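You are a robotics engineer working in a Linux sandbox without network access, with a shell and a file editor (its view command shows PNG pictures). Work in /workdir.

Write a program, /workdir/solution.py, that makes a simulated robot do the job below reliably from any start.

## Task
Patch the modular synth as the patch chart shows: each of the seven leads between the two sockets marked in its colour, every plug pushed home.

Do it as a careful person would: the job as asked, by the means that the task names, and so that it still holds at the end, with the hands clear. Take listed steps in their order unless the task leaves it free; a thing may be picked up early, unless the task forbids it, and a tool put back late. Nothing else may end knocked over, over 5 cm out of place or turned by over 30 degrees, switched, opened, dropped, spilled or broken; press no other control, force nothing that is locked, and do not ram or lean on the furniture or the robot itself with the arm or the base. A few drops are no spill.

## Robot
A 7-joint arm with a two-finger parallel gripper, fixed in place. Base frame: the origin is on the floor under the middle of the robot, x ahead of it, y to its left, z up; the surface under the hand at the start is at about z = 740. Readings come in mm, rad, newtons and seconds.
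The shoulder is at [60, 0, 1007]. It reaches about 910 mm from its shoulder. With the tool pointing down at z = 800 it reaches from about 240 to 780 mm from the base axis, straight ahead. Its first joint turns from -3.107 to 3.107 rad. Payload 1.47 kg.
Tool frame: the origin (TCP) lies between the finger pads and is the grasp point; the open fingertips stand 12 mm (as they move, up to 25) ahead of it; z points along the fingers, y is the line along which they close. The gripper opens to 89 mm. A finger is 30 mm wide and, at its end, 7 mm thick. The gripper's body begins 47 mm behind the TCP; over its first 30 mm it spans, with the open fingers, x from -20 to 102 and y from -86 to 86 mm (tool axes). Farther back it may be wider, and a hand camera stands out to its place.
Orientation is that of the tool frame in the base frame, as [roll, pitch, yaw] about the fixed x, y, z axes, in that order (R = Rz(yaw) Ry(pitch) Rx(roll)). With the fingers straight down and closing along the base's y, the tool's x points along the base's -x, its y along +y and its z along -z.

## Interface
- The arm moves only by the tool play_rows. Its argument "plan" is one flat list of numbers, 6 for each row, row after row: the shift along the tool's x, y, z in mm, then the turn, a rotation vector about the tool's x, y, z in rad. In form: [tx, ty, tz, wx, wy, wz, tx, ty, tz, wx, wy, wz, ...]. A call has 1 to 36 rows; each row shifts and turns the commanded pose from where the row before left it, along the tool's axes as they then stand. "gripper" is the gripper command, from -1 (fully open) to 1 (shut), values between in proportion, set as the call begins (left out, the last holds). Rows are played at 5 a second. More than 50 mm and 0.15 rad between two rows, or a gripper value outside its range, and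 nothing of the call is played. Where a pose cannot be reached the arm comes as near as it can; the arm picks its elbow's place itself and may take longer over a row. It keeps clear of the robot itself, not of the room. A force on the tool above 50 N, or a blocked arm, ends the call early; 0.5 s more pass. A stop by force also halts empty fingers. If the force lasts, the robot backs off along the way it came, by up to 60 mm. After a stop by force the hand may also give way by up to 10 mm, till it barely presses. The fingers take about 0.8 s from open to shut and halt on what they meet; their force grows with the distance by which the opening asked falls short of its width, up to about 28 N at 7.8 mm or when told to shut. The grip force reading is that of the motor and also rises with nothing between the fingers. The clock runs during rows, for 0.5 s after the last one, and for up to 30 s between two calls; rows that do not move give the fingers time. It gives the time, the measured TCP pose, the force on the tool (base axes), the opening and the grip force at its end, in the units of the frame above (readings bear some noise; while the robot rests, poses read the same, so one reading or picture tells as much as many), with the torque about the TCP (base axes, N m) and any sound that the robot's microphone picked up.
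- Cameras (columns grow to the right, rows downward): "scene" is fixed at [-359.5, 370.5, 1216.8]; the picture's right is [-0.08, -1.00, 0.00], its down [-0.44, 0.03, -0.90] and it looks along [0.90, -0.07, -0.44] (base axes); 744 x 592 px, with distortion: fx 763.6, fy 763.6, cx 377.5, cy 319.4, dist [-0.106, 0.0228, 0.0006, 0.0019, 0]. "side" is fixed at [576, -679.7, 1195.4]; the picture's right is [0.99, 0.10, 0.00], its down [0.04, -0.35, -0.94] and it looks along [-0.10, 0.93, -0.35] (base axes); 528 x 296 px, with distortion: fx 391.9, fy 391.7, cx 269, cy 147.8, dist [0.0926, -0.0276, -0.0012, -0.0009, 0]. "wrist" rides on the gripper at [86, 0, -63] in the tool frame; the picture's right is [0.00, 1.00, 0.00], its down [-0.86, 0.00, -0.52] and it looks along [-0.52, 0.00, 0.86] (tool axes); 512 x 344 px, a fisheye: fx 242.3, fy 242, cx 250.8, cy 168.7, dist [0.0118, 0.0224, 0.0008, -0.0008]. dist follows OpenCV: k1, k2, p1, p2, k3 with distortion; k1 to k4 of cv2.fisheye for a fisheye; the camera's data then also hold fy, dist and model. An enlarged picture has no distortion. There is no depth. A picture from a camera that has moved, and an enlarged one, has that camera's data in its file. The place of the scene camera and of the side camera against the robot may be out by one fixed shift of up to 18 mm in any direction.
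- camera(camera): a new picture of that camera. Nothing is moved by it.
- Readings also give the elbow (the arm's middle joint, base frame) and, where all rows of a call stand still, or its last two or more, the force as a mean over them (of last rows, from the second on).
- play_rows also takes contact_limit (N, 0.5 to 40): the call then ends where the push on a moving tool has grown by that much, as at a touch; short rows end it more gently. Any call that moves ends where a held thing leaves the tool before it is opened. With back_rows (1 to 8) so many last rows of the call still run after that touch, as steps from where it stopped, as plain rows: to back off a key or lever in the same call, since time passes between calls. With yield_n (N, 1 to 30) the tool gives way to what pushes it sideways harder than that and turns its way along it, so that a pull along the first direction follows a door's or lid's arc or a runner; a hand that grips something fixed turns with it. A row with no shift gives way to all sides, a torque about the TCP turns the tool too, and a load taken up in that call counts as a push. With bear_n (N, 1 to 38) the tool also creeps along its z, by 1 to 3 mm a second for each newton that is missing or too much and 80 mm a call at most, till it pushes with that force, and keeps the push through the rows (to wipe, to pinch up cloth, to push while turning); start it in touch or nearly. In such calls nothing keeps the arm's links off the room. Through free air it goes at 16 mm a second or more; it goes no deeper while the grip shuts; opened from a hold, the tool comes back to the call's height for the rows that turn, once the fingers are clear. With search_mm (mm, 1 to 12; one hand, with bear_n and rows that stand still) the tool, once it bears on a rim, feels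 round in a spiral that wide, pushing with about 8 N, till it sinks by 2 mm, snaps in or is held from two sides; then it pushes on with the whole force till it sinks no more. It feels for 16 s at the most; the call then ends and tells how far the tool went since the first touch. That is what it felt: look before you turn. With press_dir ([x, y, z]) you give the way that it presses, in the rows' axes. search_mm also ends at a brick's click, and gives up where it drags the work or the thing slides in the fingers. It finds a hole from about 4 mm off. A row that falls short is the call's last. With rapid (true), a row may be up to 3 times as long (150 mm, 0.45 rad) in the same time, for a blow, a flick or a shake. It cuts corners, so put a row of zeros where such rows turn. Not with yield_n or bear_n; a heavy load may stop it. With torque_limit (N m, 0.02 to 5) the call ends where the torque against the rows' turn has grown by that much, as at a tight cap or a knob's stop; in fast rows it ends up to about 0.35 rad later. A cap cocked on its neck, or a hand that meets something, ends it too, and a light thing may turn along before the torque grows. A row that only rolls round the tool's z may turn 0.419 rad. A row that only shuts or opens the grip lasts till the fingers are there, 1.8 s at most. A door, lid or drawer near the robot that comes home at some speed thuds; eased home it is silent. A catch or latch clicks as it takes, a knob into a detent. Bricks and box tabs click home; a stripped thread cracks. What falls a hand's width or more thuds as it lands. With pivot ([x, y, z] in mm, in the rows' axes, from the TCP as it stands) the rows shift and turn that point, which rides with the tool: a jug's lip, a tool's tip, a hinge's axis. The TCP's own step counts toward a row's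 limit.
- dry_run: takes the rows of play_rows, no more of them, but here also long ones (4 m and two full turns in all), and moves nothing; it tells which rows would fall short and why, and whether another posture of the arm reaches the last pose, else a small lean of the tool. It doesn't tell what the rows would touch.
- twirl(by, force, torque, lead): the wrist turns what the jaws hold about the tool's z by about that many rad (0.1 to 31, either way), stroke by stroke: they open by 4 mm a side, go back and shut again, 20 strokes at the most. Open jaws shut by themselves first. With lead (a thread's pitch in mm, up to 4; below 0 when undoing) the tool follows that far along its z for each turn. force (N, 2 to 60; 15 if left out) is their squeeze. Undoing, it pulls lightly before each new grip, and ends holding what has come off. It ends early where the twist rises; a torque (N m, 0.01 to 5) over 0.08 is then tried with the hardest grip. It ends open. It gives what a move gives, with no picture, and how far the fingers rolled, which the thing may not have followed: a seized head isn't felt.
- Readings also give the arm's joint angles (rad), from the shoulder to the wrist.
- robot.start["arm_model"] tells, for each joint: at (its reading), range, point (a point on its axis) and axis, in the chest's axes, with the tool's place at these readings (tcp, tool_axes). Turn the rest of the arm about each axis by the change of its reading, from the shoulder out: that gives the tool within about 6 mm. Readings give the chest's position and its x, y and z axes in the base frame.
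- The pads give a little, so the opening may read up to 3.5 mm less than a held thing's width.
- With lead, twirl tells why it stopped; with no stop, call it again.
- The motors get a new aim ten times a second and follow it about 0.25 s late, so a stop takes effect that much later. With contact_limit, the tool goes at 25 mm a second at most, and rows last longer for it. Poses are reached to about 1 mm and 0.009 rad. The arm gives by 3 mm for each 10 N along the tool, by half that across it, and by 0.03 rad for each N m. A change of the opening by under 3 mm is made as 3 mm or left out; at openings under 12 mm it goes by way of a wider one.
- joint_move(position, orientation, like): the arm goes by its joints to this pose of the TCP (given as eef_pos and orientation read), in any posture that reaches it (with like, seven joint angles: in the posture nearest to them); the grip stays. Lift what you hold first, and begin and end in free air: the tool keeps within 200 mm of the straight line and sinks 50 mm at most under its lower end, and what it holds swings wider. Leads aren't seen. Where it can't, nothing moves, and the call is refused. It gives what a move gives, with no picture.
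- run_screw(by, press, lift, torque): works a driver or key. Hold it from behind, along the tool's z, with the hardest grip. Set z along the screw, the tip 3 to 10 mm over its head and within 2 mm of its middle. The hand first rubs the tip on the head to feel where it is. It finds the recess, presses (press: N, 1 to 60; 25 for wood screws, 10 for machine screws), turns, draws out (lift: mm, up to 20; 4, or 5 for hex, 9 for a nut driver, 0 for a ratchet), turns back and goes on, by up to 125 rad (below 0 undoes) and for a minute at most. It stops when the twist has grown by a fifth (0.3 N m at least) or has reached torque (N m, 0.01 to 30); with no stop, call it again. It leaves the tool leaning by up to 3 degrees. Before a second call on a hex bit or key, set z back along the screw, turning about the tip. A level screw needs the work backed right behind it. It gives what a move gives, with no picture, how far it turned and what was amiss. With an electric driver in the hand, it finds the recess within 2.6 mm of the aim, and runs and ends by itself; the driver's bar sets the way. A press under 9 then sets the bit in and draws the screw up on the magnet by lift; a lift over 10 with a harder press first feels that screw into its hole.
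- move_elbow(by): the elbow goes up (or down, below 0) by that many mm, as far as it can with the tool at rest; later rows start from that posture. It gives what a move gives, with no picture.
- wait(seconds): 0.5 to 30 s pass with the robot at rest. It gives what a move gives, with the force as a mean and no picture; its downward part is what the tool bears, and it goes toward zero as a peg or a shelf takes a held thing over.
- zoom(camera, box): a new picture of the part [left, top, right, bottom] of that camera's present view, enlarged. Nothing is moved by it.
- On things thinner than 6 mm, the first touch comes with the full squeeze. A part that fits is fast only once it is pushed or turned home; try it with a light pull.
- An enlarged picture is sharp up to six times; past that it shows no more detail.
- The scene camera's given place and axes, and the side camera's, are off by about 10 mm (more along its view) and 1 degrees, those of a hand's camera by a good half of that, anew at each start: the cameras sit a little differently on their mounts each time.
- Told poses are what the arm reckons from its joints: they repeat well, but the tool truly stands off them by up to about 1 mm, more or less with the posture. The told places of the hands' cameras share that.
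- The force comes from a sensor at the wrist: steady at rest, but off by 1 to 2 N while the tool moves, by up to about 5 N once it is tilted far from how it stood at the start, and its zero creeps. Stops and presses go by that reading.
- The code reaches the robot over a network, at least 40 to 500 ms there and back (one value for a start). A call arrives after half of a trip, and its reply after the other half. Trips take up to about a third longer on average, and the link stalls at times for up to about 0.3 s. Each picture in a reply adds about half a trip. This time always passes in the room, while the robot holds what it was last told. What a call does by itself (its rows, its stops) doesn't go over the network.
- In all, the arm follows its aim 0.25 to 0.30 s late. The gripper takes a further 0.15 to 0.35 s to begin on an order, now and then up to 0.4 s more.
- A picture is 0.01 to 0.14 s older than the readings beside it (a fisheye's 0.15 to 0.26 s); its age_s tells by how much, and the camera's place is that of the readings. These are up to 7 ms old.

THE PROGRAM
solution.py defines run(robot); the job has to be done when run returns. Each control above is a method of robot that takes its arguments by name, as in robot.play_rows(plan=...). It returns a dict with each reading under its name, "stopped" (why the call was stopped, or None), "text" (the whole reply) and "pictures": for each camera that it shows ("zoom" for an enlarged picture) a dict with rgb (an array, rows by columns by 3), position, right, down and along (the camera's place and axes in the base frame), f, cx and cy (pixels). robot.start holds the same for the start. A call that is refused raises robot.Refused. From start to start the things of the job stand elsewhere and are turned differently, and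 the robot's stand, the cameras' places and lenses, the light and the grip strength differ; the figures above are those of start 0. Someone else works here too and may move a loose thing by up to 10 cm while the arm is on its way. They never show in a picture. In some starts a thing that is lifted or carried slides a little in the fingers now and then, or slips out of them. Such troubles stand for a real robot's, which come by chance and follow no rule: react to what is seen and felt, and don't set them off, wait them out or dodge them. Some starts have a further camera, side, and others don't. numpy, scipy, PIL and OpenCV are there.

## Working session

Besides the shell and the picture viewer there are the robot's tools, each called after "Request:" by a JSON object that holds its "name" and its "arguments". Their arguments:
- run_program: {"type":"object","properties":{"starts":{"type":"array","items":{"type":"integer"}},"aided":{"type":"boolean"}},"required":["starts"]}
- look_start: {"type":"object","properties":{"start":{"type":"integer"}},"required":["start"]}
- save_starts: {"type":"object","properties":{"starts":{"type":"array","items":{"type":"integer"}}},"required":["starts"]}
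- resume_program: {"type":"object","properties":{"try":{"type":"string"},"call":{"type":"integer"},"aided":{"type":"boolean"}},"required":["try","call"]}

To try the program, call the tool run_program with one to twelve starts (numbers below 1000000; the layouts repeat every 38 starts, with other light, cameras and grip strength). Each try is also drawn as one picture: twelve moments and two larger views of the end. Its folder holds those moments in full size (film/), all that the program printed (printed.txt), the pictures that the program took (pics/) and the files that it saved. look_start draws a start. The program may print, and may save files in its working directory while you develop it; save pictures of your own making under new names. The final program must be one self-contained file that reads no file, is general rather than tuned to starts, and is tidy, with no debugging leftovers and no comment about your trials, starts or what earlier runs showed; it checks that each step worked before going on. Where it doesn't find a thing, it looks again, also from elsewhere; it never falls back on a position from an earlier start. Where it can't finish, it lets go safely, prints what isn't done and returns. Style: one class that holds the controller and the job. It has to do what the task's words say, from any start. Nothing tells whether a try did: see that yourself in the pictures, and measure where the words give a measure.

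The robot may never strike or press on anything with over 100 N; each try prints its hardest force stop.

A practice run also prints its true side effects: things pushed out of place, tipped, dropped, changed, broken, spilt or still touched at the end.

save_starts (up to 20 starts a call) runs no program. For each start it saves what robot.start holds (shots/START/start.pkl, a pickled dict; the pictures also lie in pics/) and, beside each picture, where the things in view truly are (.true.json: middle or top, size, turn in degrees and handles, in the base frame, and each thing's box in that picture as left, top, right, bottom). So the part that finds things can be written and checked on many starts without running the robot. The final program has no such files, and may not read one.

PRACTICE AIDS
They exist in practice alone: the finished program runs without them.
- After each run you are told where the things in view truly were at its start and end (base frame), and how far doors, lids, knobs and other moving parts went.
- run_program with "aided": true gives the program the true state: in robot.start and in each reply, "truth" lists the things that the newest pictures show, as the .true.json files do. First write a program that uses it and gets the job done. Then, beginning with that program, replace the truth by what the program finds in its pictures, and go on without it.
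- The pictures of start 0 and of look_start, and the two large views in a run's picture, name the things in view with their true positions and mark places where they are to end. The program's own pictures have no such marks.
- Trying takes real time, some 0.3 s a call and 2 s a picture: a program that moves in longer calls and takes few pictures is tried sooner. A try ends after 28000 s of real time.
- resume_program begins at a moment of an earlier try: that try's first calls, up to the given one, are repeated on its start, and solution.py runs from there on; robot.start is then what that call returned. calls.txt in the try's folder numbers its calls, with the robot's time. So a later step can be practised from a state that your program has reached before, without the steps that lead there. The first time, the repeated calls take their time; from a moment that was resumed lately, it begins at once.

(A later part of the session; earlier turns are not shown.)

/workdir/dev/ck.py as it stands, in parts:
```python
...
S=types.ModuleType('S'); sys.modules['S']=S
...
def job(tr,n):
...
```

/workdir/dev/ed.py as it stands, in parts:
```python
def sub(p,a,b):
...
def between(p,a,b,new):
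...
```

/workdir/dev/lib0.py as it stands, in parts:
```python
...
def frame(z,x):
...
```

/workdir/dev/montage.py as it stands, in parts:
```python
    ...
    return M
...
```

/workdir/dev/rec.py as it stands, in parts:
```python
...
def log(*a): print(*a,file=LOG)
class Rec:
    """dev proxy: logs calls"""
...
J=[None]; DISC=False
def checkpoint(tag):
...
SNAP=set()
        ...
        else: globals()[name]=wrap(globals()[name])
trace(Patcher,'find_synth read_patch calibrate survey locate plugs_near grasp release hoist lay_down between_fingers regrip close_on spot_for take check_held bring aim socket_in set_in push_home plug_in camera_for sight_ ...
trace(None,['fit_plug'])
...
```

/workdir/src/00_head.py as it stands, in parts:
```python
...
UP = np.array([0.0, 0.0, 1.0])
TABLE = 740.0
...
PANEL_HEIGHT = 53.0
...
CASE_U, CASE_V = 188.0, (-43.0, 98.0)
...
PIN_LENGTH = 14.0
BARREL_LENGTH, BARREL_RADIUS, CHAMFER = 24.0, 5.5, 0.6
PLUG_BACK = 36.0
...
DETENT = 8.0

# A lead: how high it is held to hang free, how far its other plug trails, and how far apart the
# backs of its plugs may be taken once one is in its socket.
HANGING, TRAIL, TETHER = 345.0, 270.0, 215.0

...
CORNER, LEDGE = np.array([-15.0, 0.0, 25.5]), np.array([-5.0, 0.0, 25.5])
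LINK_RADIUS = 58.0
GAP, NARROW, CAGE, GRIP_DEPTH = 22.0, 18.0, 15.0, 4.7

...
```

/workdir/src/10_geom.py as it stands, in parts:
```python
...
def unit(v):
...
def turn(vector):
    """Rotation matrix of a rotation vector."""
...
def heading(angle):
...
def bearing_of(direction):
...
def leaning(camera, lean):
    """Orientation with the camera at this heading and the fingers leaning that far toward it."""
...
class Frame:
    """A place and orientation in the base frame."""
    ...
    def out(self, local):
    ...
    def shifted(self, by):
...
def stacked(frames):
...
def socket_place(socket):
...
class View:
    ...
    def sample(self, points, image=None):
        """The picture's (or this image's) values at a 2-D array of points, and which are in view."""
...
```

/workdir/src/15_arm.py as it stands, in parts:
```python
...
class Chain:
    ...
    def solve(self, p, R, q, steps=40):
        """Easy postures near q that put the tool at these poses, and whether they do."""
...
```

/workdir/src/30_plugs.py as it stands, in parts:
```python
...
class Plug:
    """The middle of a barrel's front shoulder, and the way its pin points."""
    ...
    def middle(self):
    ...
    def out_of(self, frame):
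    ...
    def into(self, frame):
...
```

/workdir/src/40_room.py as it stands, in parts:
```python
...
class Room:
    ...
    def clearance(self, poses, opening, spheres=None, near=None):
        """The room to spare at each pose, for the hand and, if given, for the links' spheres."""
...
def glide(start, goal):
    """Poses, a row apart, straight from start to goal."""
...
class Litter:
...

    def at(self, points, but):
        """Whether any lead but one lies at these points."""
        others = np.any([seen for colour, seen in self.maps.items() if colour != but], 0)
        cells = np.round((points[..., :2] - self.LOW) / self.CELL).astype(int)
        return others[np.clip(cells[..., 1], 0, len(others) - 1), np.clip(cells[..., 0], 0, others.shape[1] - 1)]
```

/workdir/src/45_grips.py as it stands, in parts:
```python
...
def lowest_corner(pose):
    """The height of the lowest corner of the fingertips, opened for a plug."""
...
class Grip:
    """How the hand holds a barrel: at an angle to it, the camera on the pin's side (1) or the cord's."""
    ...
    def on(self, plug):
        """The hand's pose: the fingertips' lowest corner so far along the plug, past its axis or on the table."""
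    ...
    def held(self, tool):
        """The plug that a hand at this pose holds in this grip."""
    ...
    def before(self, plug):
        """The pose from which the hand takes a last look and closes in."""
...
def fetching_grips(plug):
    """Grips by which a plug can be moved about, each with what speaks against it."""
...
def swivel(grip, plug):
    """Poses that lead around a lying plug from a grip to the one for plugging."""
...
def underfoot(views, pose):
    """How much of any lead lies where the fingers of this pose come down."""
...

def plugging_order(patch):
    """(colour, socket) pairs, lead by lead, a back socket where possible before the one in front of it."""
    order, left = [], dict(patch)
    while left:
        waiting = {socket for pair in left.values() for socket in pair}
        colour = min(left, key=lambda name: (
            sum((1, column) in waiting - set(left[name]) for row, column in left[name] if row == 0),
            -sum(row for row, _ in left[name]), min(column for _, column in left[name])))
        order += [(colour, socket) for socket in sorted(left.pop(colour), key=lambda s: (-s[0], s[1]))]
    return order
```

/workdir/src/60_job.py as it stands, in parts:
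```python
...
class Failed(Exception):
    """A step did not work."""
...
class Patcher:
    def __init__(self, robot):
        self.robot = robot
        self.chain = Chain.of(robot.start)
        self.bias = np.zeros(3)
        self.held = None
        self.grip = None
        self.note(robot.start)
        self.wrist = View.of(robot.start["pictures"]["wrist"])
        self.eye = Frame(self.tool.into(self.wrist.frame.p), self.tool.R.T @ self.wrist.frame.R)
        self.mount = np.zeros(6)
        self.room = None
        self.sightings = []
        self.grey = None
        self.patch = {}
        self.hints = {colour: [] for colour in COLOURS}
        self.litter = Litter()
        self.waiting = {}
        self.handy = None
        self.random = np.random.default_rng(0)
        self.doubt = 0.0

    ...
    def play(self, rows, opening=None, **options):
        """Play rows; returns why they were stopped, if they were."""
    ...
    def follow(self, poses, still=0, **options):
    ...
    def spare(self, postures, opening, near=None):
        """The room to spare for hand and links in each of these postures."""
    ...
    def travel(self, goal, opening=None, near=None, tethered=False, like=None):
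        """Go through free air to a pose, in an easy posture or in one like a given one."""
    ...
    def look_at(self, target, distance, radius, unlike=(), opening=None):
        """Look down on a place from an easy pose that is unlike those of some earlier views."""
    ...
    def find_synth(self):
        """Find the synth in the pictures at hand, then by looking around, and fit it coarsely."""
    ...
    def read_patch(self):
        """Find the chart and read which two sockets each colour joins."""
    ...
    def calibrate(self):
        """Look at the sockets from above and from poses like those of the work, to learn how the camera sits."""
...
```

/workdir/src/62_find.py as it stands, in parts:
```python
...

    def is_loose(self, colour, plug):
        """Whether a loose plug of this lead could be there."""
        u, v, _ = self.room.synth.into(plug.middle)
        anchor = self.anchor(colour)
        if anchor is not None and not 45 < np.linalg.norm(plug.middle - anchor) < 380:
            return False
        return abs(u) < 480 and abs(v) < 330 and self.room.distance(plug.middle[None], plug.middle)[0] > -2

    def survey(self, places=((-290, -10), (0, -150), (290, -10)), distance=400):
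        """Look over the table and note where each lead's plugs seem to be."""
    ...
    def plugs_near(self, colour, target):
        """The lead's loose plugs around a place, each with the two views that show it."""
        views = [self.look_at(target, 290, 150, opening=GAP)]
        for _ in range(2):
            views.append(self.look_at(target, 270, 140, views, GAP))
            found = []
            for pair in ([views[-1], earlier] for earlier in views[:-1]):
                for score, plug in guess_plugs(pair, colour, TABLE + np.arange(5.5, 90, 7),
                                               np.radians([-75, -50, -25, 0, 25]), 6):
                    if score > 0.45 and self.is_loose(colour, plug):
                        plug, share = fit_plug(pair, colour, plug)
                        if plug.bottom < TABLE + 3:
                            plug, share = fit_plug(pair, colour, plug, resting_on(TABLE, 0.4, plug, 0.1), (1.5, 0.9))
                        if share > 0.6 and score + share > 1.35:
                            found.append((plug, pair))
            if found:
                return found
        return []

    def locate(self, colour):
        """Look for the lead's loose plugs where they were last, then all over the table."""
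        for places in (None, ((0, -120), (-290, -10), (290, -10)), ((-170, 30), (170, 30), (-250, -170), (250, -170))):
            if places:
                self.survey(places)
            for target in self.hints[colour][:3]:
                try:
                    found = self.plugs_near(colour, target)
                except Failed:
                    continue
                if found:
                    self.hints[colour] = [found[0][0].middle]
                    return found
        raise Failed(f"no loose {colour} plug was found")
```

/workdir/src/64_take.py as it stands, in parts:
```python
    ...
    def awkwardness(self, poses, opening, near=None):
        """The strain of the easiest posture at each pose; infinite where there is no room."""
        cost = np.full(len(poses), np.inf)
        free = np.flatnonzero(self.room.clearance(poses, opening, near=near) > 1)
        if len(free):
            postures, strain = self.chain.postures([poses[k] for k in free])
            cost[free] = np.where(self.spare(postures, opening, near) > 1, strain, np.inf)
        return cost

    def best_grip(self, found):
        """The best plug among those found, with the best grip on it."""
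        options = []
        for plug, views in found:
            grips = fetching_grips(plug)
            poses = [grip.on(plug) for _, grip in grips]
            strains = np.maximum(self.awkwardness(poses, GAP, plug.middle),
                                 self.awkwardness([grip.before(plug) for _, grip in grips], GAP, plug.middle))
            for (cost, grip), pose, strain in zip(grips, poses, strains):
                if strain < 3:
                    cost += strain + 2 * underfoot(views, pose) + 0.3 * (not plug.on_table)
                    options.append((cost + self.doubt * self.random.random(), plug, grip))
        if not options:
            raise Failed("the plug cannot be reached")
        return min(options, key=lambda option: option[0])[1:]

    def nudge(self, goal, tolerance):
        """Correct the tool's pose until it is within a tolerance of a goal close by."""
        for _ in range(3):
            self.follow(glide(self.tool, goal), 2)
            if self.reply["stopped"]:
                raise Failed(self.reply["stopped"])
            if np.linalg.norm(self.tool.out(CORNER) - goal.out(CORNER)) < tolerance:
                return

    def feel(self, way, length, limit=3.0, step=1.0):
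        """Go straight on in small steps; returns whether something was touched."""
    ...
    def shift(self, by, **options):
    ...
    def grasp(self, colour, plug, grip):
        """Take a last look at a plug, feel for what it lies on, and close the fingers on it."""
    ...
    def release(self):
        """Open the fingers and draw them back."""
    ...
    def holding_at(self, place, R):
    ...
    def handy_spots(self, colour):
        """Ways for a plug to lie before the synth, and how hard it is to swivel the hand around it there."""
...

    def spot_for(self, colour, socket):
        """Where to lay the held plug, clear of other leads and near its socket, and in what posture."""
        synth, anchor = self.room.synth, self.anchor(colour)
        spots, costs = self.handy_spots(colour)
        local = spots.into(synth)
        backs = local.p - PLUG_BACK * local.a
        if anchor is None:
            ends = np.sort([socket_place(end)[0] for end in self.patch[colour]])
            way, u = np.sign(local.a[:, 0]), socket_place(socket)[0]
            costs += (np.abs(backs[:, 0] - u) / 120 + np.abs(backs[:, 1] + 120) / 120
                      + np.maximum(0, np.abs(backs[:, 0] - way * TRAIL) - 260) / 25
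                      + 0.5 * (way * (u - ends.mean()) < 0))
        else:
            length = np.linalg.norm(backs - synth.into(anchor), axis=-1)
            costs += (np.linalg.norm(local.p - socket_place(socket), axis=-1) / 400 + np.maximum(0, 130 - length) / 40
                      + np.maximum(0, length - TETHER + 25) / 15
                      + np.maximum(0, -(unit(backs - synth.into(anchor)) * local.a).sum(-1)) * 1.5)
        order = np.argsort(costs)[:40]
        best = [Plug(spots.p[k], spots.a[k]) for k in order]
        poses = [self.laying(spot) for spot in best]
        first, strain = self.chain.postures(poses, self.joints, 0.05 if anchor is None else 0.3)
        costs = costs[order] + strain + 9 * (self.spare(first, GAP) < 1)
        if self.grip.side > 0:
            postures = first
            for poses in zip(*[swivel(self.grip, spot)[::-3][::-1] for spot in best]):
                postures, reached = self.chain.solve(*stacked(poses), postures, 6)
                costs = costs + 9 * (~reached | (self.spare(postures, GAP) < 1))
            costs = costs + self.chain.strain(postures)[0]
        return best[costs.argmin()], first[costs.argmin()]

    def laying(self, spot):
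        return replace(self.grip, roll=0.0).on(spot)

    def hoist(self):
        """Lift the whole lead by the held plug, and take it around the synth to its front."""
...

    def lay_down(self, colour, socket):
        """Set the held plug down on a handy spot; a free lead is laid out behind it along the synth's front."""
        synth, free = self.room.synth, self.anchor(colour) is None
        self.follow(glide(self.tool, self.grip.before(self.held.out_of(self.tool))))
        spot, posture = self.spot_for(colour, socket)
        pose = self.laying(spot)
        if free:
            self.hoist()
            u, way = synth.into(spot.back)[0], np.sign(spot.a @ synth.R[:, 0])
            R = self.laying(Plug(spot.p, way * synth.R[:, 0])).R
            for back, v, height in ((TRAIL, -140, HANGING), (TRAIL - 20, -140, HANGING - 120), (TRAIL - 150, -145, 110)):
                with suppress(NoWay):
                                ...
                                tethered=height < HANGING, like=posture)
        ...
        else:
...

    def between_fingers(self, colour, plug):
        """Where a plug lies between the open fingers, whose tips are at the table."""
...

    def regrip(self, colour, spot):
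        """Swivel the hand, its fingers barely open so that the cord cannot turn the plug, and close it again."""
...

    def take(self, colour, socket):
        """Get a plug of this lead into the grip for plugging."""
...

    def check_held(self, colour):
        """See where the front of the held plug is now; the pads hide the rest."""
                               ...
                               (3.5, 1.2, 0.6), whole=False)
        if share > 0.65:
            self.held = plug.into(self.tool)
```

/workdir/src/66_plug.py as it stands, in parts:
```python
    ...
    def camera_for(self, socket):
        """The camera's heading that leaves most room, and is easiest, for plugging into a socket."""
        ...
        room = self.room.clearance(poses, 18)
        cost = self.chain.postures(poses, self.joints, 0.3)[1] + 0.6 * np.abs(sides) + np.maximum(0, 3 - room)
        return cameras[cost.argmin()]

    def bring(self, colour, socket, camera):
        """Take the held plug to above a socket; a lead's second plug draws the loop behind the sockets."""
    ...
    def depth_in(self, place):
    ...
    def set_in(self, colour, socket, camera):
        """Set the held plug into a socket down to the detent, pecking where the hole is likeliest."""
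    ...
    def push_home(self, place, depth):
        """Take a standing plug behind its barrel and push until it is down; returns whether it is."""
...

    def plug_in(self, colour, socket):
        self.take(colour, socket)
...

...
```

View /workdir/dev/out/m.png

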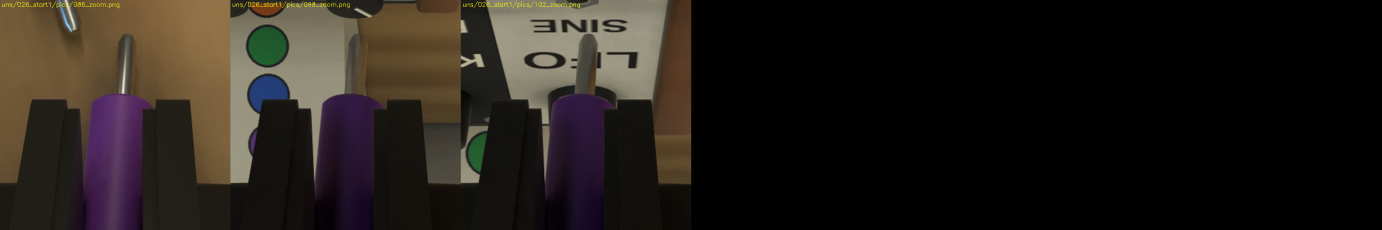

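```bash
cd /workdir/dev; python3 - <<'E'
from ed import *
sub('src/00_head.py','22.0, 18.0, 15.0, 4.7','22.0, 18.0, 13.6, 4.7')
sub('src/00_head.py','''# A lead: how high it is held to hang free, how far its other plug trails, and how far apart the
# backs of its plugs may be taken once one is in its socket.
HANGING, TRAIL, TETHER = 345.0, 270.0, 215.0''','''# A lead: how high it is held to hang free, how far its other plug trails, and how far apart the
# backs of its plugs may be taken once one is in its socket.
HANGING, TRAIL, TETHER = 345.0, 235.0, 215.0''')
between('src/45_grips.py','def plugging_order',None,'''def lead_order(patch):
    """The leads in an order that fills a back socket, where possible, before the one in front of it."""
    order, left = [], dict(patch)
    while left:
        waiting = {socket for pair in left.values() for socket in pair}
        order.append(min(left, key=lambda name: (
            sum((1, column) in waiting - set(left[name]) for row, column in left[name] if row == 0),
            -sum(row for row, _ in left[name]), min(column for _, column in left[name]))))
        del left[order[-1]]
    return order
''')
sub('src/40_room.py','''    def at(self, points, but):''','''    def bends_left(self, colour, plug):
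        """Whether, looking the way its pin points, more of a plug's lead lies to its left than to its right."""
        offsets = self.LOW + self.CELL * np.argwhere(self.maps[colour])[:, ::-1] - plug.middle[:2]
        near = offsets[np.linalg.norm(offsets, axis=1) < 180]
        return (near @ np.cross(UP, plug.a)[:2]).sum() > 0

    def at(self, points, but):''')
open('/workdir/src/30_plugs.py','a').write('''

def cord_points(views, colour):
    """Points of a lead's cord on which three views agree, and the way that it runs at each."""
    thin = [cv2.morphologyEx(view.likes[colour], cv2.MORPH_TOPHAT, np.ones((25, 25))) for view in views]
    pixels = np.argwhere(cv2.erode(thin[0], np.ones((3, 3))) > 0.5)[:, ::-1]
    if len(pixels) < 20:
        return np.zeros((0, 3)), np.zeros((0, 3))
    rays, eye = views[0].rays(pixels[::len(pixels) // 700 + 1]), views[0].frame.p
    heights = TABLE + np.arange(2, 190, 1.5)
    lines = eye + rays[:, None] * ((heights - eye[2]) / np.minimum(rays[:, 2:], -0.1))[..., None]
    agreement = np.prod([np.multiply(*view.sample(lines, cv2.GaussianBlur(image, (0, 0), 1.5)))
                         for view, image in zip(views[1:], thin[1:])], 0)
    points = lines[np.arange(len(lines)), agreement.argmax(1)][agreement.max(1) > 0.35]
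    middles, ways = [], []
    for point in points[::3]:
        near = points[np.linalg.norm(points - point, axis=1) < 12]
        if len(near) >= 8:
            _, spreads, directions = np.linalg.svd(near - near.mean(0))
            if spreads[0] > 2.5 * spreads[1]:
                middles.append(near.mean(0))
                ways.append(directions[0])
    return np.reshape(middles, (-1, 3)), np.reshape(ways, (-1, 3))
''')
between('src/64_take.py','    def best_grip','    def nudge','''    def best_grip(self, colour, found):
        """The best plug among those found, with the best grip on it; None if there is no room for any."""
        options = []
        for plug, views in found:
            later = self.first_spots(colour, self.litter.bends_left(colour, plug))[1].min() * self.is_free(colour)
            grips = fetching_grips(plug)
            poses = [grip.on(plug) for _, grip in grips]
            strains = np.maximum(self.awkwardness(poses, GAP, plug.middle),
                                 self.awkwardness([grip.before(plug) for _, grip in grips], GAP, plug.middle))
            for (cost, grip), pose, strain in zip(grips, poses, strains):
                if strain < 3:
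                    cost += strain + 2 * underfoot(views, pose) + 0.3 * (not plug.on_table) + 0.5 * later
                    options.append((cost + self.doubt * self.random.random(), plug, grip))
        return min(options, key=lambda option: option[0])[1:] if options else None

''')
between('src/64_take.py','    def spot_for','    def laying','''    def opening_move(self, colour, left):
        """For a free lead that bends left or right: its first socket, and where its other plug is to wait.

        Standing, the cord then bends by itself toward the other socket and the waiting plug.
        """
        way = -1 if left else 1
        socket = max(self.patch[colour], key=lambda end: (way * end[1], end[0]))
        return socket, np.array([socket_place(socket)[0] - 120 * way, -190, BARREL_RADIUS - PANEL_HEIGHT])

    def first_spots(self, colour, left):
        """The handy spots, and what speaks against each for the first plug of a lead."""
        spots, costs = self.handy_spots(colour)
        socket, landing = self.opening_move(colour, left)
        local = spots.into(self.room.synth)
        cord = local.p - PLUG_BACK * local.a - landing
        return spots, np.minimum(9, costs + np.abs(cord[:, 0] * (-1 if left else 1) - TRAIL + 30) / 70
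                                 + 2 * (1 - (unit(cord) * local.a).sum(1)))

    def tethered_spots(self, colour):
        """The handy spots, and what speaks against each for a plug whose lead is laid out or plugged in."""
        spots, costs = self.handy_spots(colour)
        cord = spots.p - PLUG_BACK * spots.a - self.anchor(colour)
        length = np.linalg.norm(cord, axis=-1)
        place = self.room.synth.out(socket_place(self.next_socket[colour]))
        return spots, (costs + np.linalg.norm(spots.p - place, axis=-1) / 400 + np.maximum(0, 130 - length) / 40
                       + np.maximum(0, length - TETHER + 25) / 15
                       + 1.5 * np.maximum(0, -(unit(cord) * spots.a).sum(-1)))

    def spot_among(self, spots, costs, pull):
        """The best spot for the held plug, and the posture from which the hand can swivel there."""
        order = np.argsort(costs)[:40]
        best = [Plug(spots.p[k], spots.a[k]) for k in order]
        first, strain = self.chain.postures([self.laying(spot) for spot in best], self.joints, pull)
        costs = costs[order] + strain + 9 * (self.spare(first, GAP) < 1)
        if self.grip.side > 0:
            postures = first
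            for poses in zip(*[swivel(self.grip, spot)[::-3][::-1] for spot in best]):
                postures, reached = self.chain.solve(*stacked(poses), postures, 6)
                costs = costs + 9 * (~reached | (self.spare(postures, GAP) < 1))
            costs = costs + self.chain.strain(postures)[0]
        return best[costs.argmin()], first[costs.argmin()]

''')
between('src/64_take.py','    def lay_down','    def between_fingers','''    def lay_out(self, colour, left):
        """Lay a free lead's other plug where it is to wait, and draw the held one on toward a handy spot."""
        self.next_socket[colour], landing = self.opening_move(colour, left)
        spot, posture = self.spot_among(*self.first_spots(colour, left), 0.05)
        self.hoist()
        drop = self.room.synth.out(landing + [0, 35, 0])
        R = self.laying(Plug(spot.p, unit((spot.back - drop) * [1, 1, 0]))).R
        for share, height in ((0, HANGING), (0.08, HANGING - 120), (0.55, 110)):
            with suppress(NoWay):
                self.travel(self.holding_at(drop + share * (spot.back - drop) + UP * height, R),
                            tethered=share > 0, like=posture)
        self.waiting[colour] = self.room.synth.out(landing)
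        return spot, posture

    def lay_down(self, colour):
        """Set the held plug down on a handy spot before the synth."""
        left = self.litter.bends_left(colour, self.held.out_of(self.tool))
        self.shift(self.grip.before(self.held.out_of(self.tool)).p - self.grip.on(self.held.out_of(self.tool)).p)
        if self.is_free(colour):
            spot, posture = self.lay_out(colour, left)
        else:
            spot, posture = self.spot_among(*self.tethered_spots(colour), 0.3)
            self.shift(UP * max(0, TABLE + 125 - self.tool.p[2]))
            self.travel(self.laying(spot).shifted(UP * 90), tethered=True, like=posture)
        self.travel(self.laying(spot).shifted(UP * 25), tethered=True, like=posture)
        self.hints[colour] = [spot.middle]
        self.follow(glide(self.tool, self.laying(spot).shifted(UP * 6)))
        self.feel(-UP, 9, step=1.5)
        return spot

''')
between('src/64_take.py','    def take(','    def check_held','''    def tug(self, colour, target):
        """Take a lead by its cord, near a plug that the fingers cannot get at, and draw it out before the synth."""
        synth, anchor, views = self.room.synth, self.anchor(colour), []
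        for _ in range(3):
            views.append(self.look_at(target, 300, 170, views, GAP))
        options = []
        for point, way in zip(*cord_points(views, colour)):
            tips = point * [1, 1, 0] + UP * max(point[2] - 8, TABLE + 1)
            for camera, roll in product(bearing_of(way) + np.array([0, np.pi]), (0, -0.25, 0.25)):
                R = turn(heading(camera) * roll) @ leaning(camera, 0)
                pose = Frame(tips - R[:, 2] * CORNER[2], R)
                cost = np.linalg.norm(point - target) / 60 + 2 * abs(roll) + self.doubt * self.random.random()
                if anchor is None or np.linalg.norm(point - anchor) > 70:
                    options.append((cost, point, pose.shifted(UP * max(0, TABLE + 1 - lowest_corner(pose)))))
        costs = [cost for cost, _, _ in options] + self.awkwardness([pose for _, _, pose in options], GAP + 8, target)
        if not np.isfinite(costs).any():
            raise Failed(f"the {colour} lead cannot be reached")
        _, point, pose = options[costs.argmin()]
        self.travel(pose.shifted(-70 * pose.R[:, 2]), GAP, near=point)
        self.nudge(pose.shifted(-12 * pose.R[:, 2]), 2.0)
        self.feel(pose.R[:, 2], 13, step=1.5)
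        self.play([np.zeros(6)] * 2, opening=0)
        local = synth.into(point)
        if anchor is None:
            goal = [np.clip(local[0], -200, 200), -170]
            self.travel(self.tool.shifted(UP * 240), near=point)
            self.travel(self.tool.shifted(synth.out([*goal, 0]) - synth.out([*local[:2], 0])), tethered=True)
        else:
            root = synth.into(anchor)[:2]
            span = np.clip(np.linalg.norm(local[:2] - root), 150, 200)
            goal = root + span * unit(unit(local[:2] - root) + [0, -2.0])
            self.shift(UP * max(15, 45 - local[2]), contact_limit=4)
            self.shift(synth.out([*goal, 0]) - synth.out([*local[:2], 0]), contact_limit=4)
        if synth.into(self.tool.p)[1] < CASE_V[0] - 55:
            self.shift(UP * (TABLE + 18 - lowest_corner(self.tool)), contact_limit=4)
        self.hints[colour] = [self.tool.p * [1, 1, 0] + UP * TABLE]
        self.release()

    def take(self, colour):
        """Get a plug of this lead into the grip for plugging."""
        for _ in range(4):
            found = self.locate(colour)
            choice = self.best_grip(colour, found)
            if choice is None:
                self.tug(colour, found[0][0].back if found else self.likely_place(colour))
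                continue
            self.grasp(colour, *choice)
            spot = self.lay_down(colour)
            if self.grip.side > 0:
                return self.regrip(colour, spot)
            self.release()
        raise Failed(f"the {colour} plug could not be taken")

''')
sub('src/64_take.py','if share > 0.65:','if share > 0.55:')
sub('src/64_take.py','''        cost = np.full(len(poses), np.inf)
        free = np.flatnonzero(self.room.clearance(poses, opening, near=near) > 1)
''','''        cost = np.full(len(poses), np.inf)
        free = np.flatnonzero(self.room.clearance(poses, opening, near=near) > 1) if poses else []
''')
sub('src/62_find.py','''    def is_loose(''','''    def is_free(self, colour):
        return self.anchor(colour) is None

    def likely_place(self, colour):
        """Where a plug that was not found is likeliest to be."""
        if self.is_free(colour):
            cells = np.argwhere(self.litter.maps[colour])[:, ::-1]
            return np.r_[self.litter.LOW + self.litter.CELL * np.median(cells, 0), TABLE] if len(cells) else self.room.synth.p
        return self.anchor(colour) - 100 * self.room.synth.R[:, 1] - 60 * UP

    def is_loose(''')
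sub('src/62_find.py','''        raise Failed(f"no loose {colour} plug was found")''','''        return []''')
sub('src/60_job.py','''        self.waiting = {}
''','''        self.waiting = {}
        self.next_socket = {}
        self.seated = set()
''')
sub('src/66_plug.py','''        cost = self.chain.postures(poses, self.joints, 0.3)[1] + 0.6 * np.abs(sides) + np.maximum(0, 3 - room)
''','''        postures, cost = self.chain.postures(poses, self.joints, 0.3)
        straight_wrist = np.exp(-(postures[:, 5] / 0.35) ** 2)
        cost += 0.6 * np.abs(sides) + np.maximum(0, 3 - room) + 1.2 * straight_wrist + 0.5 * np.abs(postures[:, 2])
''')
between('src/66_plug.py','    def plug_in(',None,'''    def plug_in(self, colour):
        """Put the next plug of a lead into its socket."""
        self.take(colour)
        socket = self.next_socket[colour]
        camera = self.camera_for(socket)
        self.bring(colour, socket, camera)
        place = self.set_in(colour, socket, camera)
        self.room.plugs += (socket,)
        self.next_socket[colour], = set(self.patch[colour]) - {socket}
        if colour in self.waiting:
            self.hints[colour] = [self.waiting.pop(colour)]
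        if self.push_home(place, np.clip(self.depth_in(place), DETENT, PIN_LENGTH)):
            self.seated.add(socket)
''')
open('/workdir/src/68_main.py','w').write('''
    # ------------------------------------------------------------ the whole job

    def prepare(self):
        self.find_synth()
        self.patch = self.read_patch()
        self.calibrate()
        self.survey()

    def let_go(self, colour):
        """After a step has failed: put down what is held, and lift the open hand clear."""
        if self.held and self.opening > 8:
            with suppress(Failed):
                self.lay_down(colour)
        self.held = None
        self.hints[colour].insert(0, self.tool.out(CORNER) * [1, 1, 0] + UP * TABLE)
        self.waiting.pop(colour, None)
        self.release()

    def patch_lead(self, colour, failures):
        """Plug in what is loose of a lead, until so many steps have failed."""
        self.doubt = 0.0
        while failures and not set(self.patch[colour]) <= set(self.room.plugs):
            try:
                self.plug_in(colour)
                self.doubt = 0.0
            except Failed as trouble:
                print(f"{colour} lead: {trouble}")
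                self.let_go(colour)
                self.doubt += 0.5
                failures -= 1
''')
sub('dev/rec.py',"spot_for take","spot_among lay_out tug let_go best_grip take")
E
cat > e6.py <<'E'
def run(robot):
    j=Patcher(Rec(robot)); J[0]=j; J.append(robot.start)
    SNAP.update('regrip bring push_home tug let_go'.split())
    try:
        j.prepare(); checkpoint('prepared')
        for colour in lead_order(j.patch)[:3]:
            j.patch_lead(colour,2); print(colour,[s in j.seated for s in j.patch[colour]],j.robot.t); checkpoint(colour)
            if not set(j.patch[colour])<=set(j.room.plugs): break
    except Exception as e: print(repr(e)); log(traceback.format_exc())
E
cat > t3.py <<'E'
from ck import *
import time
for run,n in (('023_start0',34),('023_start1',32),('023_start5',31)):
    j=job(run,n); j.random=np.random.default_rng(0); j.doubt=0; j.handy=None
    j.grip=S.Grip(np.radians(89),1,27)
    print(run)
    for colour in S.lead_order(j.patch):
      o=''
      for left in (True,False):
        sp,c=j.first_spots(colour,left); spot,q=j.spot_among(sp,c,0.05); l=spot.into(j.room.synth); s,land=j.opening_move(colour,left)
        o+=f'  {s} land {land[0]:.0f} spot {np.round(l.p[:2])} {np.round(l.a[:2],1)} c={c.min():.1f} |'
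      print(colour[:3],o)
E
python3 t3.py; cd ..; python3 dev/mk.py rec e6
```

```text
023_start0
pur   (1, 0) land -38 spot [-180. -140.] [-1.   0.2] c=1.5 |  (1, 5) land -102 spot [ 180. -115.] [0.9 0.5] c=0.8 |
red   (1, 1) land -2 spot [-180. -115.] [-1.   0.2] c=1.0 |  (1, 2) land -208 spot [   0. -140.] [ 1.  -0.2] c=0.7 |
yel   (0, 1) land -2 spot [-180. -115.] [-1.   0.2] c=1.0 |  (1, 4) land -138 spot [120. -95.] [0.6 0.8] c=0.7 |
gre   (0, 4) land 102 spot [-150. -115.] [-1.   0.2] c=0.4 |  (1, 7) land -32 spot [ 210. -115.] [0.9 0.5] c=0.2 |
blu   (0, 2) land 32 spot [-180. -115.] [-1.   0.2] c=0.4 |  (0, 5) land -102 spot [ 180. -115.] [0.9 0.5] c=0.8 |
ora   (0, 6) land 172 spot [ -60. -140.] [-1.   0.2] c=0.3 |  (0, 7) land -32 spot [ 210. -115.] [0.9 0.5] c=0.2 |
whi   (0, 8) land 242 spot [  -0. -115.] [-1.   0.2] c=0.2 |  (0, 9) land 38 spot [ 270. -115.] [0.9 0.5] c=0.2 |
023_start1
pur   (1, 0) land -38 spot [ -90. -140.] [-0.9  0.5] c=3.1 |  (1, 5) land -102 spot [120. -95.] [0.6 0.8] c=0.5 |
red   (1, 1) land -2 spot [ -90. -140.] [-0.9  0.5] c=2.4 |  (1, 2) land -208 spot [  30. -165.] [ 1.  -0.2] c=0.3 |
yel   (0, 1) land -2 spot [ -90. -140.] [-0.9  0.5] c=2.4 |  (1, 4) land -138 spot [ 90. -95.] [0.6 0.8] c=0.4 |
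gre   (0, 4) land 102 spot [-90. -95.] [-0.9  0.5] c=0.9 |  (1, 7) land -32 spot [210. -95.] [0.9 0.5] c=0.3 |
blu   (0, 2) land 32 spot [-180.  -95.] [-0.9  0.5] c=1.6 |  (0, 5) land -102 spot [120. -95.] [0.6 0.8] c=0.5 |
ora   (0, 6) land 172 spot [ -60. -140.] [-1.   0.2] c=0.3 |  (0, 7) land -32 spot [210. -95.] [0.9 0.5] c=0.3 |
whi   (0, 8) land 242 spot [   0. -140.] [-1.   0.2] c=0.2 |  (0, 9) land 38 spot [210. -95.] [0.6 0.8] c=1.1 |
023_start5
pur   (1, 0) land -38 spot [ -60. -115.] [-1.   0.2] c=2.3 |  (1, 5) land -102 spot [180. -95.] [0.6 0.8] c=1.3 |
red   (1, 1) land -2 spot [ -60. -115.] [-1.   0.2] c=1.7 |  (1, 2) land -208 spot [  30. -140.] [ 1.  -0.2] c=0.9 |
yel   (0, 1) land -2 spot [ -60. -115.] [-1.   0.2] c=1.7 |  (1, 4) land -138 spot [ 180. -115.] [0.9 0.5] c=0.8 |
gre   (0, 4) land 102 spot [ -60. -115.] [-1.   0.2] c=0.5 |  (1, 7) land -32 spot [ 210. -115.] [0.9 0.5] c=0.2 |
blu   (0, 2) land 32 spot [ -60. -115.] [-1.   0.2] c=1.2 |  (0, 5) land -102 spot [180. -95.] [0.6 0.8] c=1.3 |
ora   (0, 6) land 172 spot [ -60. -115.] [-1.   0.2] c=0.3 |  (0, 7) land -32 spot [ 210. -115.] [0.9 0.5] c=0.2 |
whi   (0, 8) land 242 spot [  -0. -115.] [-1.   0.2] c=0.2 |  (0, 9) land 38 spot [270. -95.] [0.9 0.5] c=0.1 |
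1799 lines
```

Request:
{"name": "run_program", "arguments": {"starts": [0,1,5,8]}}

```text
start 0: the program ran to its end; ended at 178 s after 110 calls; force stops 0; side effects: none; picture: runs/027_start0/film.png
truly, at the start (base frame, mm): red patch lead middle [283.0, 505.0, 742.0]; red patch plug middle [331.0, 419.0, 745.0], turned -135.0 degrees; red patch plug middle [364.0, 448.0, 745.0], turned -135.0 degrees; yellow patch lead middle [489.0, -21.0, 742.0]; yellow patch plug middle [442.0, 67.0, 745.0], turned -162.0 degrees; yellow patch plug middle [485.0, 79.0, 745.0], turned -162.0 degrees; purple patch lead middle [802.0, -9.0, 742.0]; purple patch plug middle [735.0, 65.0, 745.0], turned -148.0 degrees; purple patch plug middle [773.0, 86.0, 745.0], turned -147.0 degrees; blue patch lead middle [153.0, 332.0, 742.0]; blue patch plug middle [233.0, 273.0, 745.0], turned -111.0 degrees; blue patch plug middle [250.0, 314.0, 745.0], turned -111.0 degrees; green patch lead middle [442.0, 588.0, 742.0]; green patch plug middle [495.0, 503.0, 745.0], turned -132.0 degrees; green patch plug middle [526.0, 534.0, 745.0], turned -132.0 degrees; orange patch lead middle [719.0, -47.0, 742.0]
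truly, at the end (base frame, mm): red patch lead middle [283.0, 505.0, 742.0]; red patch plug middle [331.0, 419.0, 745.0], turned -135.0 degrees; red patch plug middle [364.0, 448.0, 745.0], turned -135.0 degrees; yellow patch lead middle [488.0, -21.0, 743.0]; yellow patch plug middle [442.0, 67.0, 745.0], turned -165.0 degrees; yellow patch plug middle [484.0, 79.0, 746.0], turned -167.0 degrees; purple patch lead middle [339.0, 127.0, 743.0]; purple patch plug middle [252.0, 232.0, 746.0], turned -75.0 degrees; purple patch plug middle [471.0, 168.0, 745.0], turned 123.0 degrees; blue patch lead middle [153.0, 332.0, 742.0]; blue patch plug middle [233.0, 273.0, 745.0], turned -111.0 degrees; blue patch plug middle [250.0, 314.0, 745.0], turned -111.0 degrees; green patch lead middle [442.0, 588.0, 742.0]; green patch plug middle [495.0, 503.0, 745.0], turned -132.0 degrees; green patch plug middle [526.0, 534.0, 745.0], turned -132.0 degrees; orange patch lead middle [719.0, -47.0, 742.0]
purple lead: the purple plug left the fingers
purple lead: the purple plug left the fingers
purple [False, False] 177.4

start 1: the program ran to its end; ended at 250 s after 157 calls; force stops 0; side effects: none; picture: runs/027_start1/film.png
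truly, at the start (base frame, mm): red patch lead middle [328.0, 577.0, 744.0]; red patch plug middle [381.0, 492.0, 745.0], turned -138.0 degrees; red patch plug middle [408.0, 523.0, 745.0], turned -50.0 degrees; yellow patch lead middle [671.0, -27.0, 742.0]; yellow patch plug middle [603.0, 46.0, 745.0], turned -148.0 degrees; yellow patch plug middle [641.0, 68.0, 745.0], turned -147.0 degrees; purple patch lead middle [867.0, 93.0, 742.0]; purple patch plug middle [790.0, 156.0, 745.0], turned -140.0 degrees; purple patch plug middle [825.0, 183.0, 745.0], turned -139.0 degrees; blue patch lead middle [307.0, 375.0, 742.0]; blue patch plug middle [372.0, 300.0, 745.0], turned -124.0 degrees; blue patch plug middle [398.0, 335.0, 745.0], turned -124.0 degrees; green patch lead middle [374.0, 606.0, 744.0]; green patch plug middle [451.0, 551.0, 745.0], turned -109.0 degrees; green patch plug middle [476.0, 585.0, 745.0], turned -131.0 degrees; orange patch lead middle [794.0, 31.0, 742.0]
truly, at the end (base frame, mm): red patch lead middle [328.0, 577.0, 744.0]; red patch plug middle [381.0, 492.0, 745.0], turned -138.0 degrees; red patch plug middle [408.0, 523.0, 745.0], turned -50.0 degrees; yellow patch lead middle [671.0, -27.0, 742.0]; yellow patch plug middle [603.0, 46.0, 745.0], turned -148.0 degrees; yellow patch plug middle [641.0, 68.0, 745.0], turned -150.0 degrees; purple patch lead middle [444.0, 385.0, 781.0]; purple patch plug middle [483.0, 452.0, 803.0], turned -57.0 degrees; purple patch plug middle [476.0, 257.0, 746.0], turned 26.0 degrees; blue patch lead middle [311.0, 370.0, 743.0]; blue patch plug middle [384.0, 298.0, 746.0], turned 56.0 degrees; blue patch plug middle [398.0, 335.0, 746.0], turned 18.0 degrees; green patch lead middle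 [374.0, 606.0, 744.0]; green patch plug middle [451.0, 551.0, 745.0], turned -109.0 degrees; green patch plug middle [476.0, 585.0, 745.0], turned -131.0 degrees; orange patch lead middle [794.0, 31.0, 742.0]
purple lead: the purple plug left the fingers
purple lead: the purple plug left the fingers
purple [True, False] 248.9

start 5: the program ran to its end; ended at 350 s after 239 calls; force stops 0; side effects: none; picture: runs/027_start5/film.png
truly, at the start (base frame, mm): red patch lead middle [517.0, 242.0, 742.0]; red patch plug middle [484.0, 148.0, 745.0], turned 177.0 degrees; red patch plug middle [528.0, 143.0, 745.0], turned 176.0 degrees; yellow patch lead middle [297.0, -313.0, 742.0]; yellow patch plug middle [313.0, -214.0, 745.0], turned 160.0 degrees; yellow patch plug middle [354.0, -231.0, 745.0], turned 161.0 degrees; purple patch lead middle [523.0, -513.0, 744.0]; purple patch plug middle [538.0, -415.0, 745.0], turned -111.0 degrees; purple patch plug middle [572.0, -429.0, 745.0], turned 163.0 degrees; blue patch lead middle [367.0, 52.0, 742.0]; blue patch plug middle [351.0, -33.0, 745.0], turned 167.0 degrees; blue patch plug middle [393.0, -46.0, 745.0], turned 160.0 degrees; green patch lead middle [592.0, 229.0, 742.0]; green patch plug middle [598.0, 130.0, 745.0], turned -161.0 degrees; green patch plug middle [640.0, 142.0, 745.0], turned -161.0 degrees; orange patch lead middle [478.0, -487.0, 743.0]
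truly, at the end (base frame, mm): red patch lead middle [517.0, 242.0, 742.0]; red patch plug middle [484.0, 148.0, 745.0], turned 177.0 degrees; red patch plug middle [528.0, 143.0, 745.0], turned 176.0 degrees; yellow patch lead middle [297.0, -313.0, 742.0]; yellow patch plug middle [313.0, -214.0, 745.0], turned 160.0 degrees; yellow patch plug middle [354.0, -231.0, 745.0], turned 161.0 degrees; purple patch lead middle [425.0, -91.0, 796.0]; purple patch plug middle [491.0, -169.0, 803.0], turned -3.0 degrees; purple patch plug middle [374.0, -112.0, 746.0], turned 57.0 degrees; blue patch lead middle [367.0, 52.0, 742.0]; blue patch plug middle [351.0, -33.0, 745.0], turned 167.0 degrees; blue patch plug middle [393.0, -46.0, 745.0], turned 160.0 degrees; green patch lead middle [592.0, 229.0, 742.0]; green patch plug middle [598.0, 130.0, 745.0], turned -161.0 degrees; green patch plug middle [640.0, 142.0, 745.0], turned -161.0 degrees; orange patch lead middle [431.0, -484.0, 743.0]
purple lead: the purple plug left the fingers
purple lead: the purple plug did not find its socket
purple [False, True] 349.3

start 8: the program ran to its end; ended at 209 s after 184 calls; force stops 0; side effects: none; picture: runs/027_start8/film.png
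truly, at the start (base frame, mm): red patch lead middle [515.0, 183.0, 742.0]; red patch plug middle [482.0, 90.0, 745.0], turned 175.0 degrees; red patch plug middle [525.0, 85.0, 745.0], turned 175.0 degrees; yellow patch lead middle [317.0, -362.0, 742.0]; yellow patch plug middle [270.0, -274.0, 745.0], turned -162.0 degrees; yellow patch plug middle [313.0, -262.0, 745.0], turned -161.0 degrees; purple patch lead middle [511.0, -578.0, 743.0]; purple patch plug middle [521.0, -479.0, 745.0], turned -109.0 degrees; purple patch plug middle [563.0, -492.0, 745.0], turned -180.0 degrees; blue patch lead middle [374.0, 20.0, 742.0]; blue patch plug middle [319.0, -62.0, 745.0], turned 161.0 degrees; blue patch plug middle [360.0, -78.0, 745.0], turned 160.0 degrees; green patch lead middle [592.0, 182.0, 742.0]; green patch plug middle [593.0, 83.0, 745.0], turned -163.0 degrees; green patch plug middle [636.0, 93.0, 745.0], turned -163.0 degrees; orange patch lead middle [530.0, -508.0, 743.0]
truly, at the end (base frame, mm): red patch lead middle [515.0, 183.0, 742.0]; red patch plug middle [482.0, 90.0, 745.0], turned 175.0 degrees; red patch plug middle [525.0, 85.0, 745.0], turned 175.0 degrees; yellow patch lead middle [317.0, -362.0, 743.0]; yellow patch plug middle [270.0, -274.0, 746.0], turned 16.0 degrees; yellow patch plug middle [313.0, -262.0, 745.0], turned -164.0 degrees; purple patch lead middle [456.0, -104.0, 825.0]; purple patch plug middle [350.0, -135.0, 748.0], turned -32.0 degrees; purple patch plug middle [491.0, -23.0, 803.0], turned -56.0 degrees; blue patch lead middle [374.0, 20.0, 743.0]; blue patch plug middle [319.0, -62.0, 745.0], turned 159.0 degrees; blue patch plug middle [360.0, -78.0, 745.0], turned -112.0 degrees; green patch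 lead middle [592.0, 182.0, 742.0]; green patch plug middle [593.0, 83.0, 745.0], turned -163.0 degrees; green patch plug middle [636.0, 93.0, 745.0], turned -163.0 degrees; orange patch lead middle [406.0, -498.0, 744.0]
purple lead: the purple plug left the fingers
purple lead: the purple plug left the fingers
purple [True, False] 208.4
```

```bash
cd /workdir; cat > dev/pic.py <<'E'
"""pic(run, n): the zoom picture of logged call n"""
import re,glob
def pics(run):
    ns=[int(m.group(1)) for m in re.finditer(r'\[(\d+)\] zoom',open(f'/workdir/runs/{run}/log.txt').read())]
    fs=sorted(glob.glob(f'/workdir/runs/{run}/pics/*_zoom.png'),key=lambda f:int(f.split('/')[-1].split('_')[0]))
    return ns,fs
def before(run,pattern,k=1):
    """zoom pictures taken last before each log line that matches"""
    ns,fs=pics(run); out=[]; i=-1
    for line in open(f'/workdir/runs/{run}/log.txt'):
        if re.search(r'\[\d+\] zoom',line): i+=1
        if re.search(pattern,line): out+=fs[max(0,i-k+1):i+1]
    return out
if __name__=='__main__':
    import sys; print(' '.join(f for run in sys.argv[3:] for f in before(run,sys.argv[1],int(sys.argv[2]))))
E
python3 -c "
import sys; sys.path.insert(0,'dev')
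from pic import *
for s in (0,1,5,8): print([len(x) for x in pics(f'027_start{s}')])"
python3 dev/montage.py dev/out/m.png 7 0.42 $(python3 dev/pic.py '! between_fingers' 2 027_start0 027_start1 027_start5 027_start8); for s in 0 1 5 8; do grep -B1 -E '^(<|!) between_fingers' runs/027_start$s/log.txt | grep fit_plug | sed 's/.*),//' | tr '\n' ' '; echo; done
```

```text
[25, 25]
[36, 36]
[46, 46]
[36, 36]
0.63] 0.53] 0.29] 0.47] 0.55] 0.26] 
0.55] 0.47] 0.42] 0.74] 0.63] 0.74] 0.18] 
0.58] 0.71] 0.74] 0.74] 0.47] 0.45] 0.76] 0.61] 0.61] 0.61] 
0.74] 0.39] 0.71] 0.92] 0.61] 0.55] 0.34] 
```

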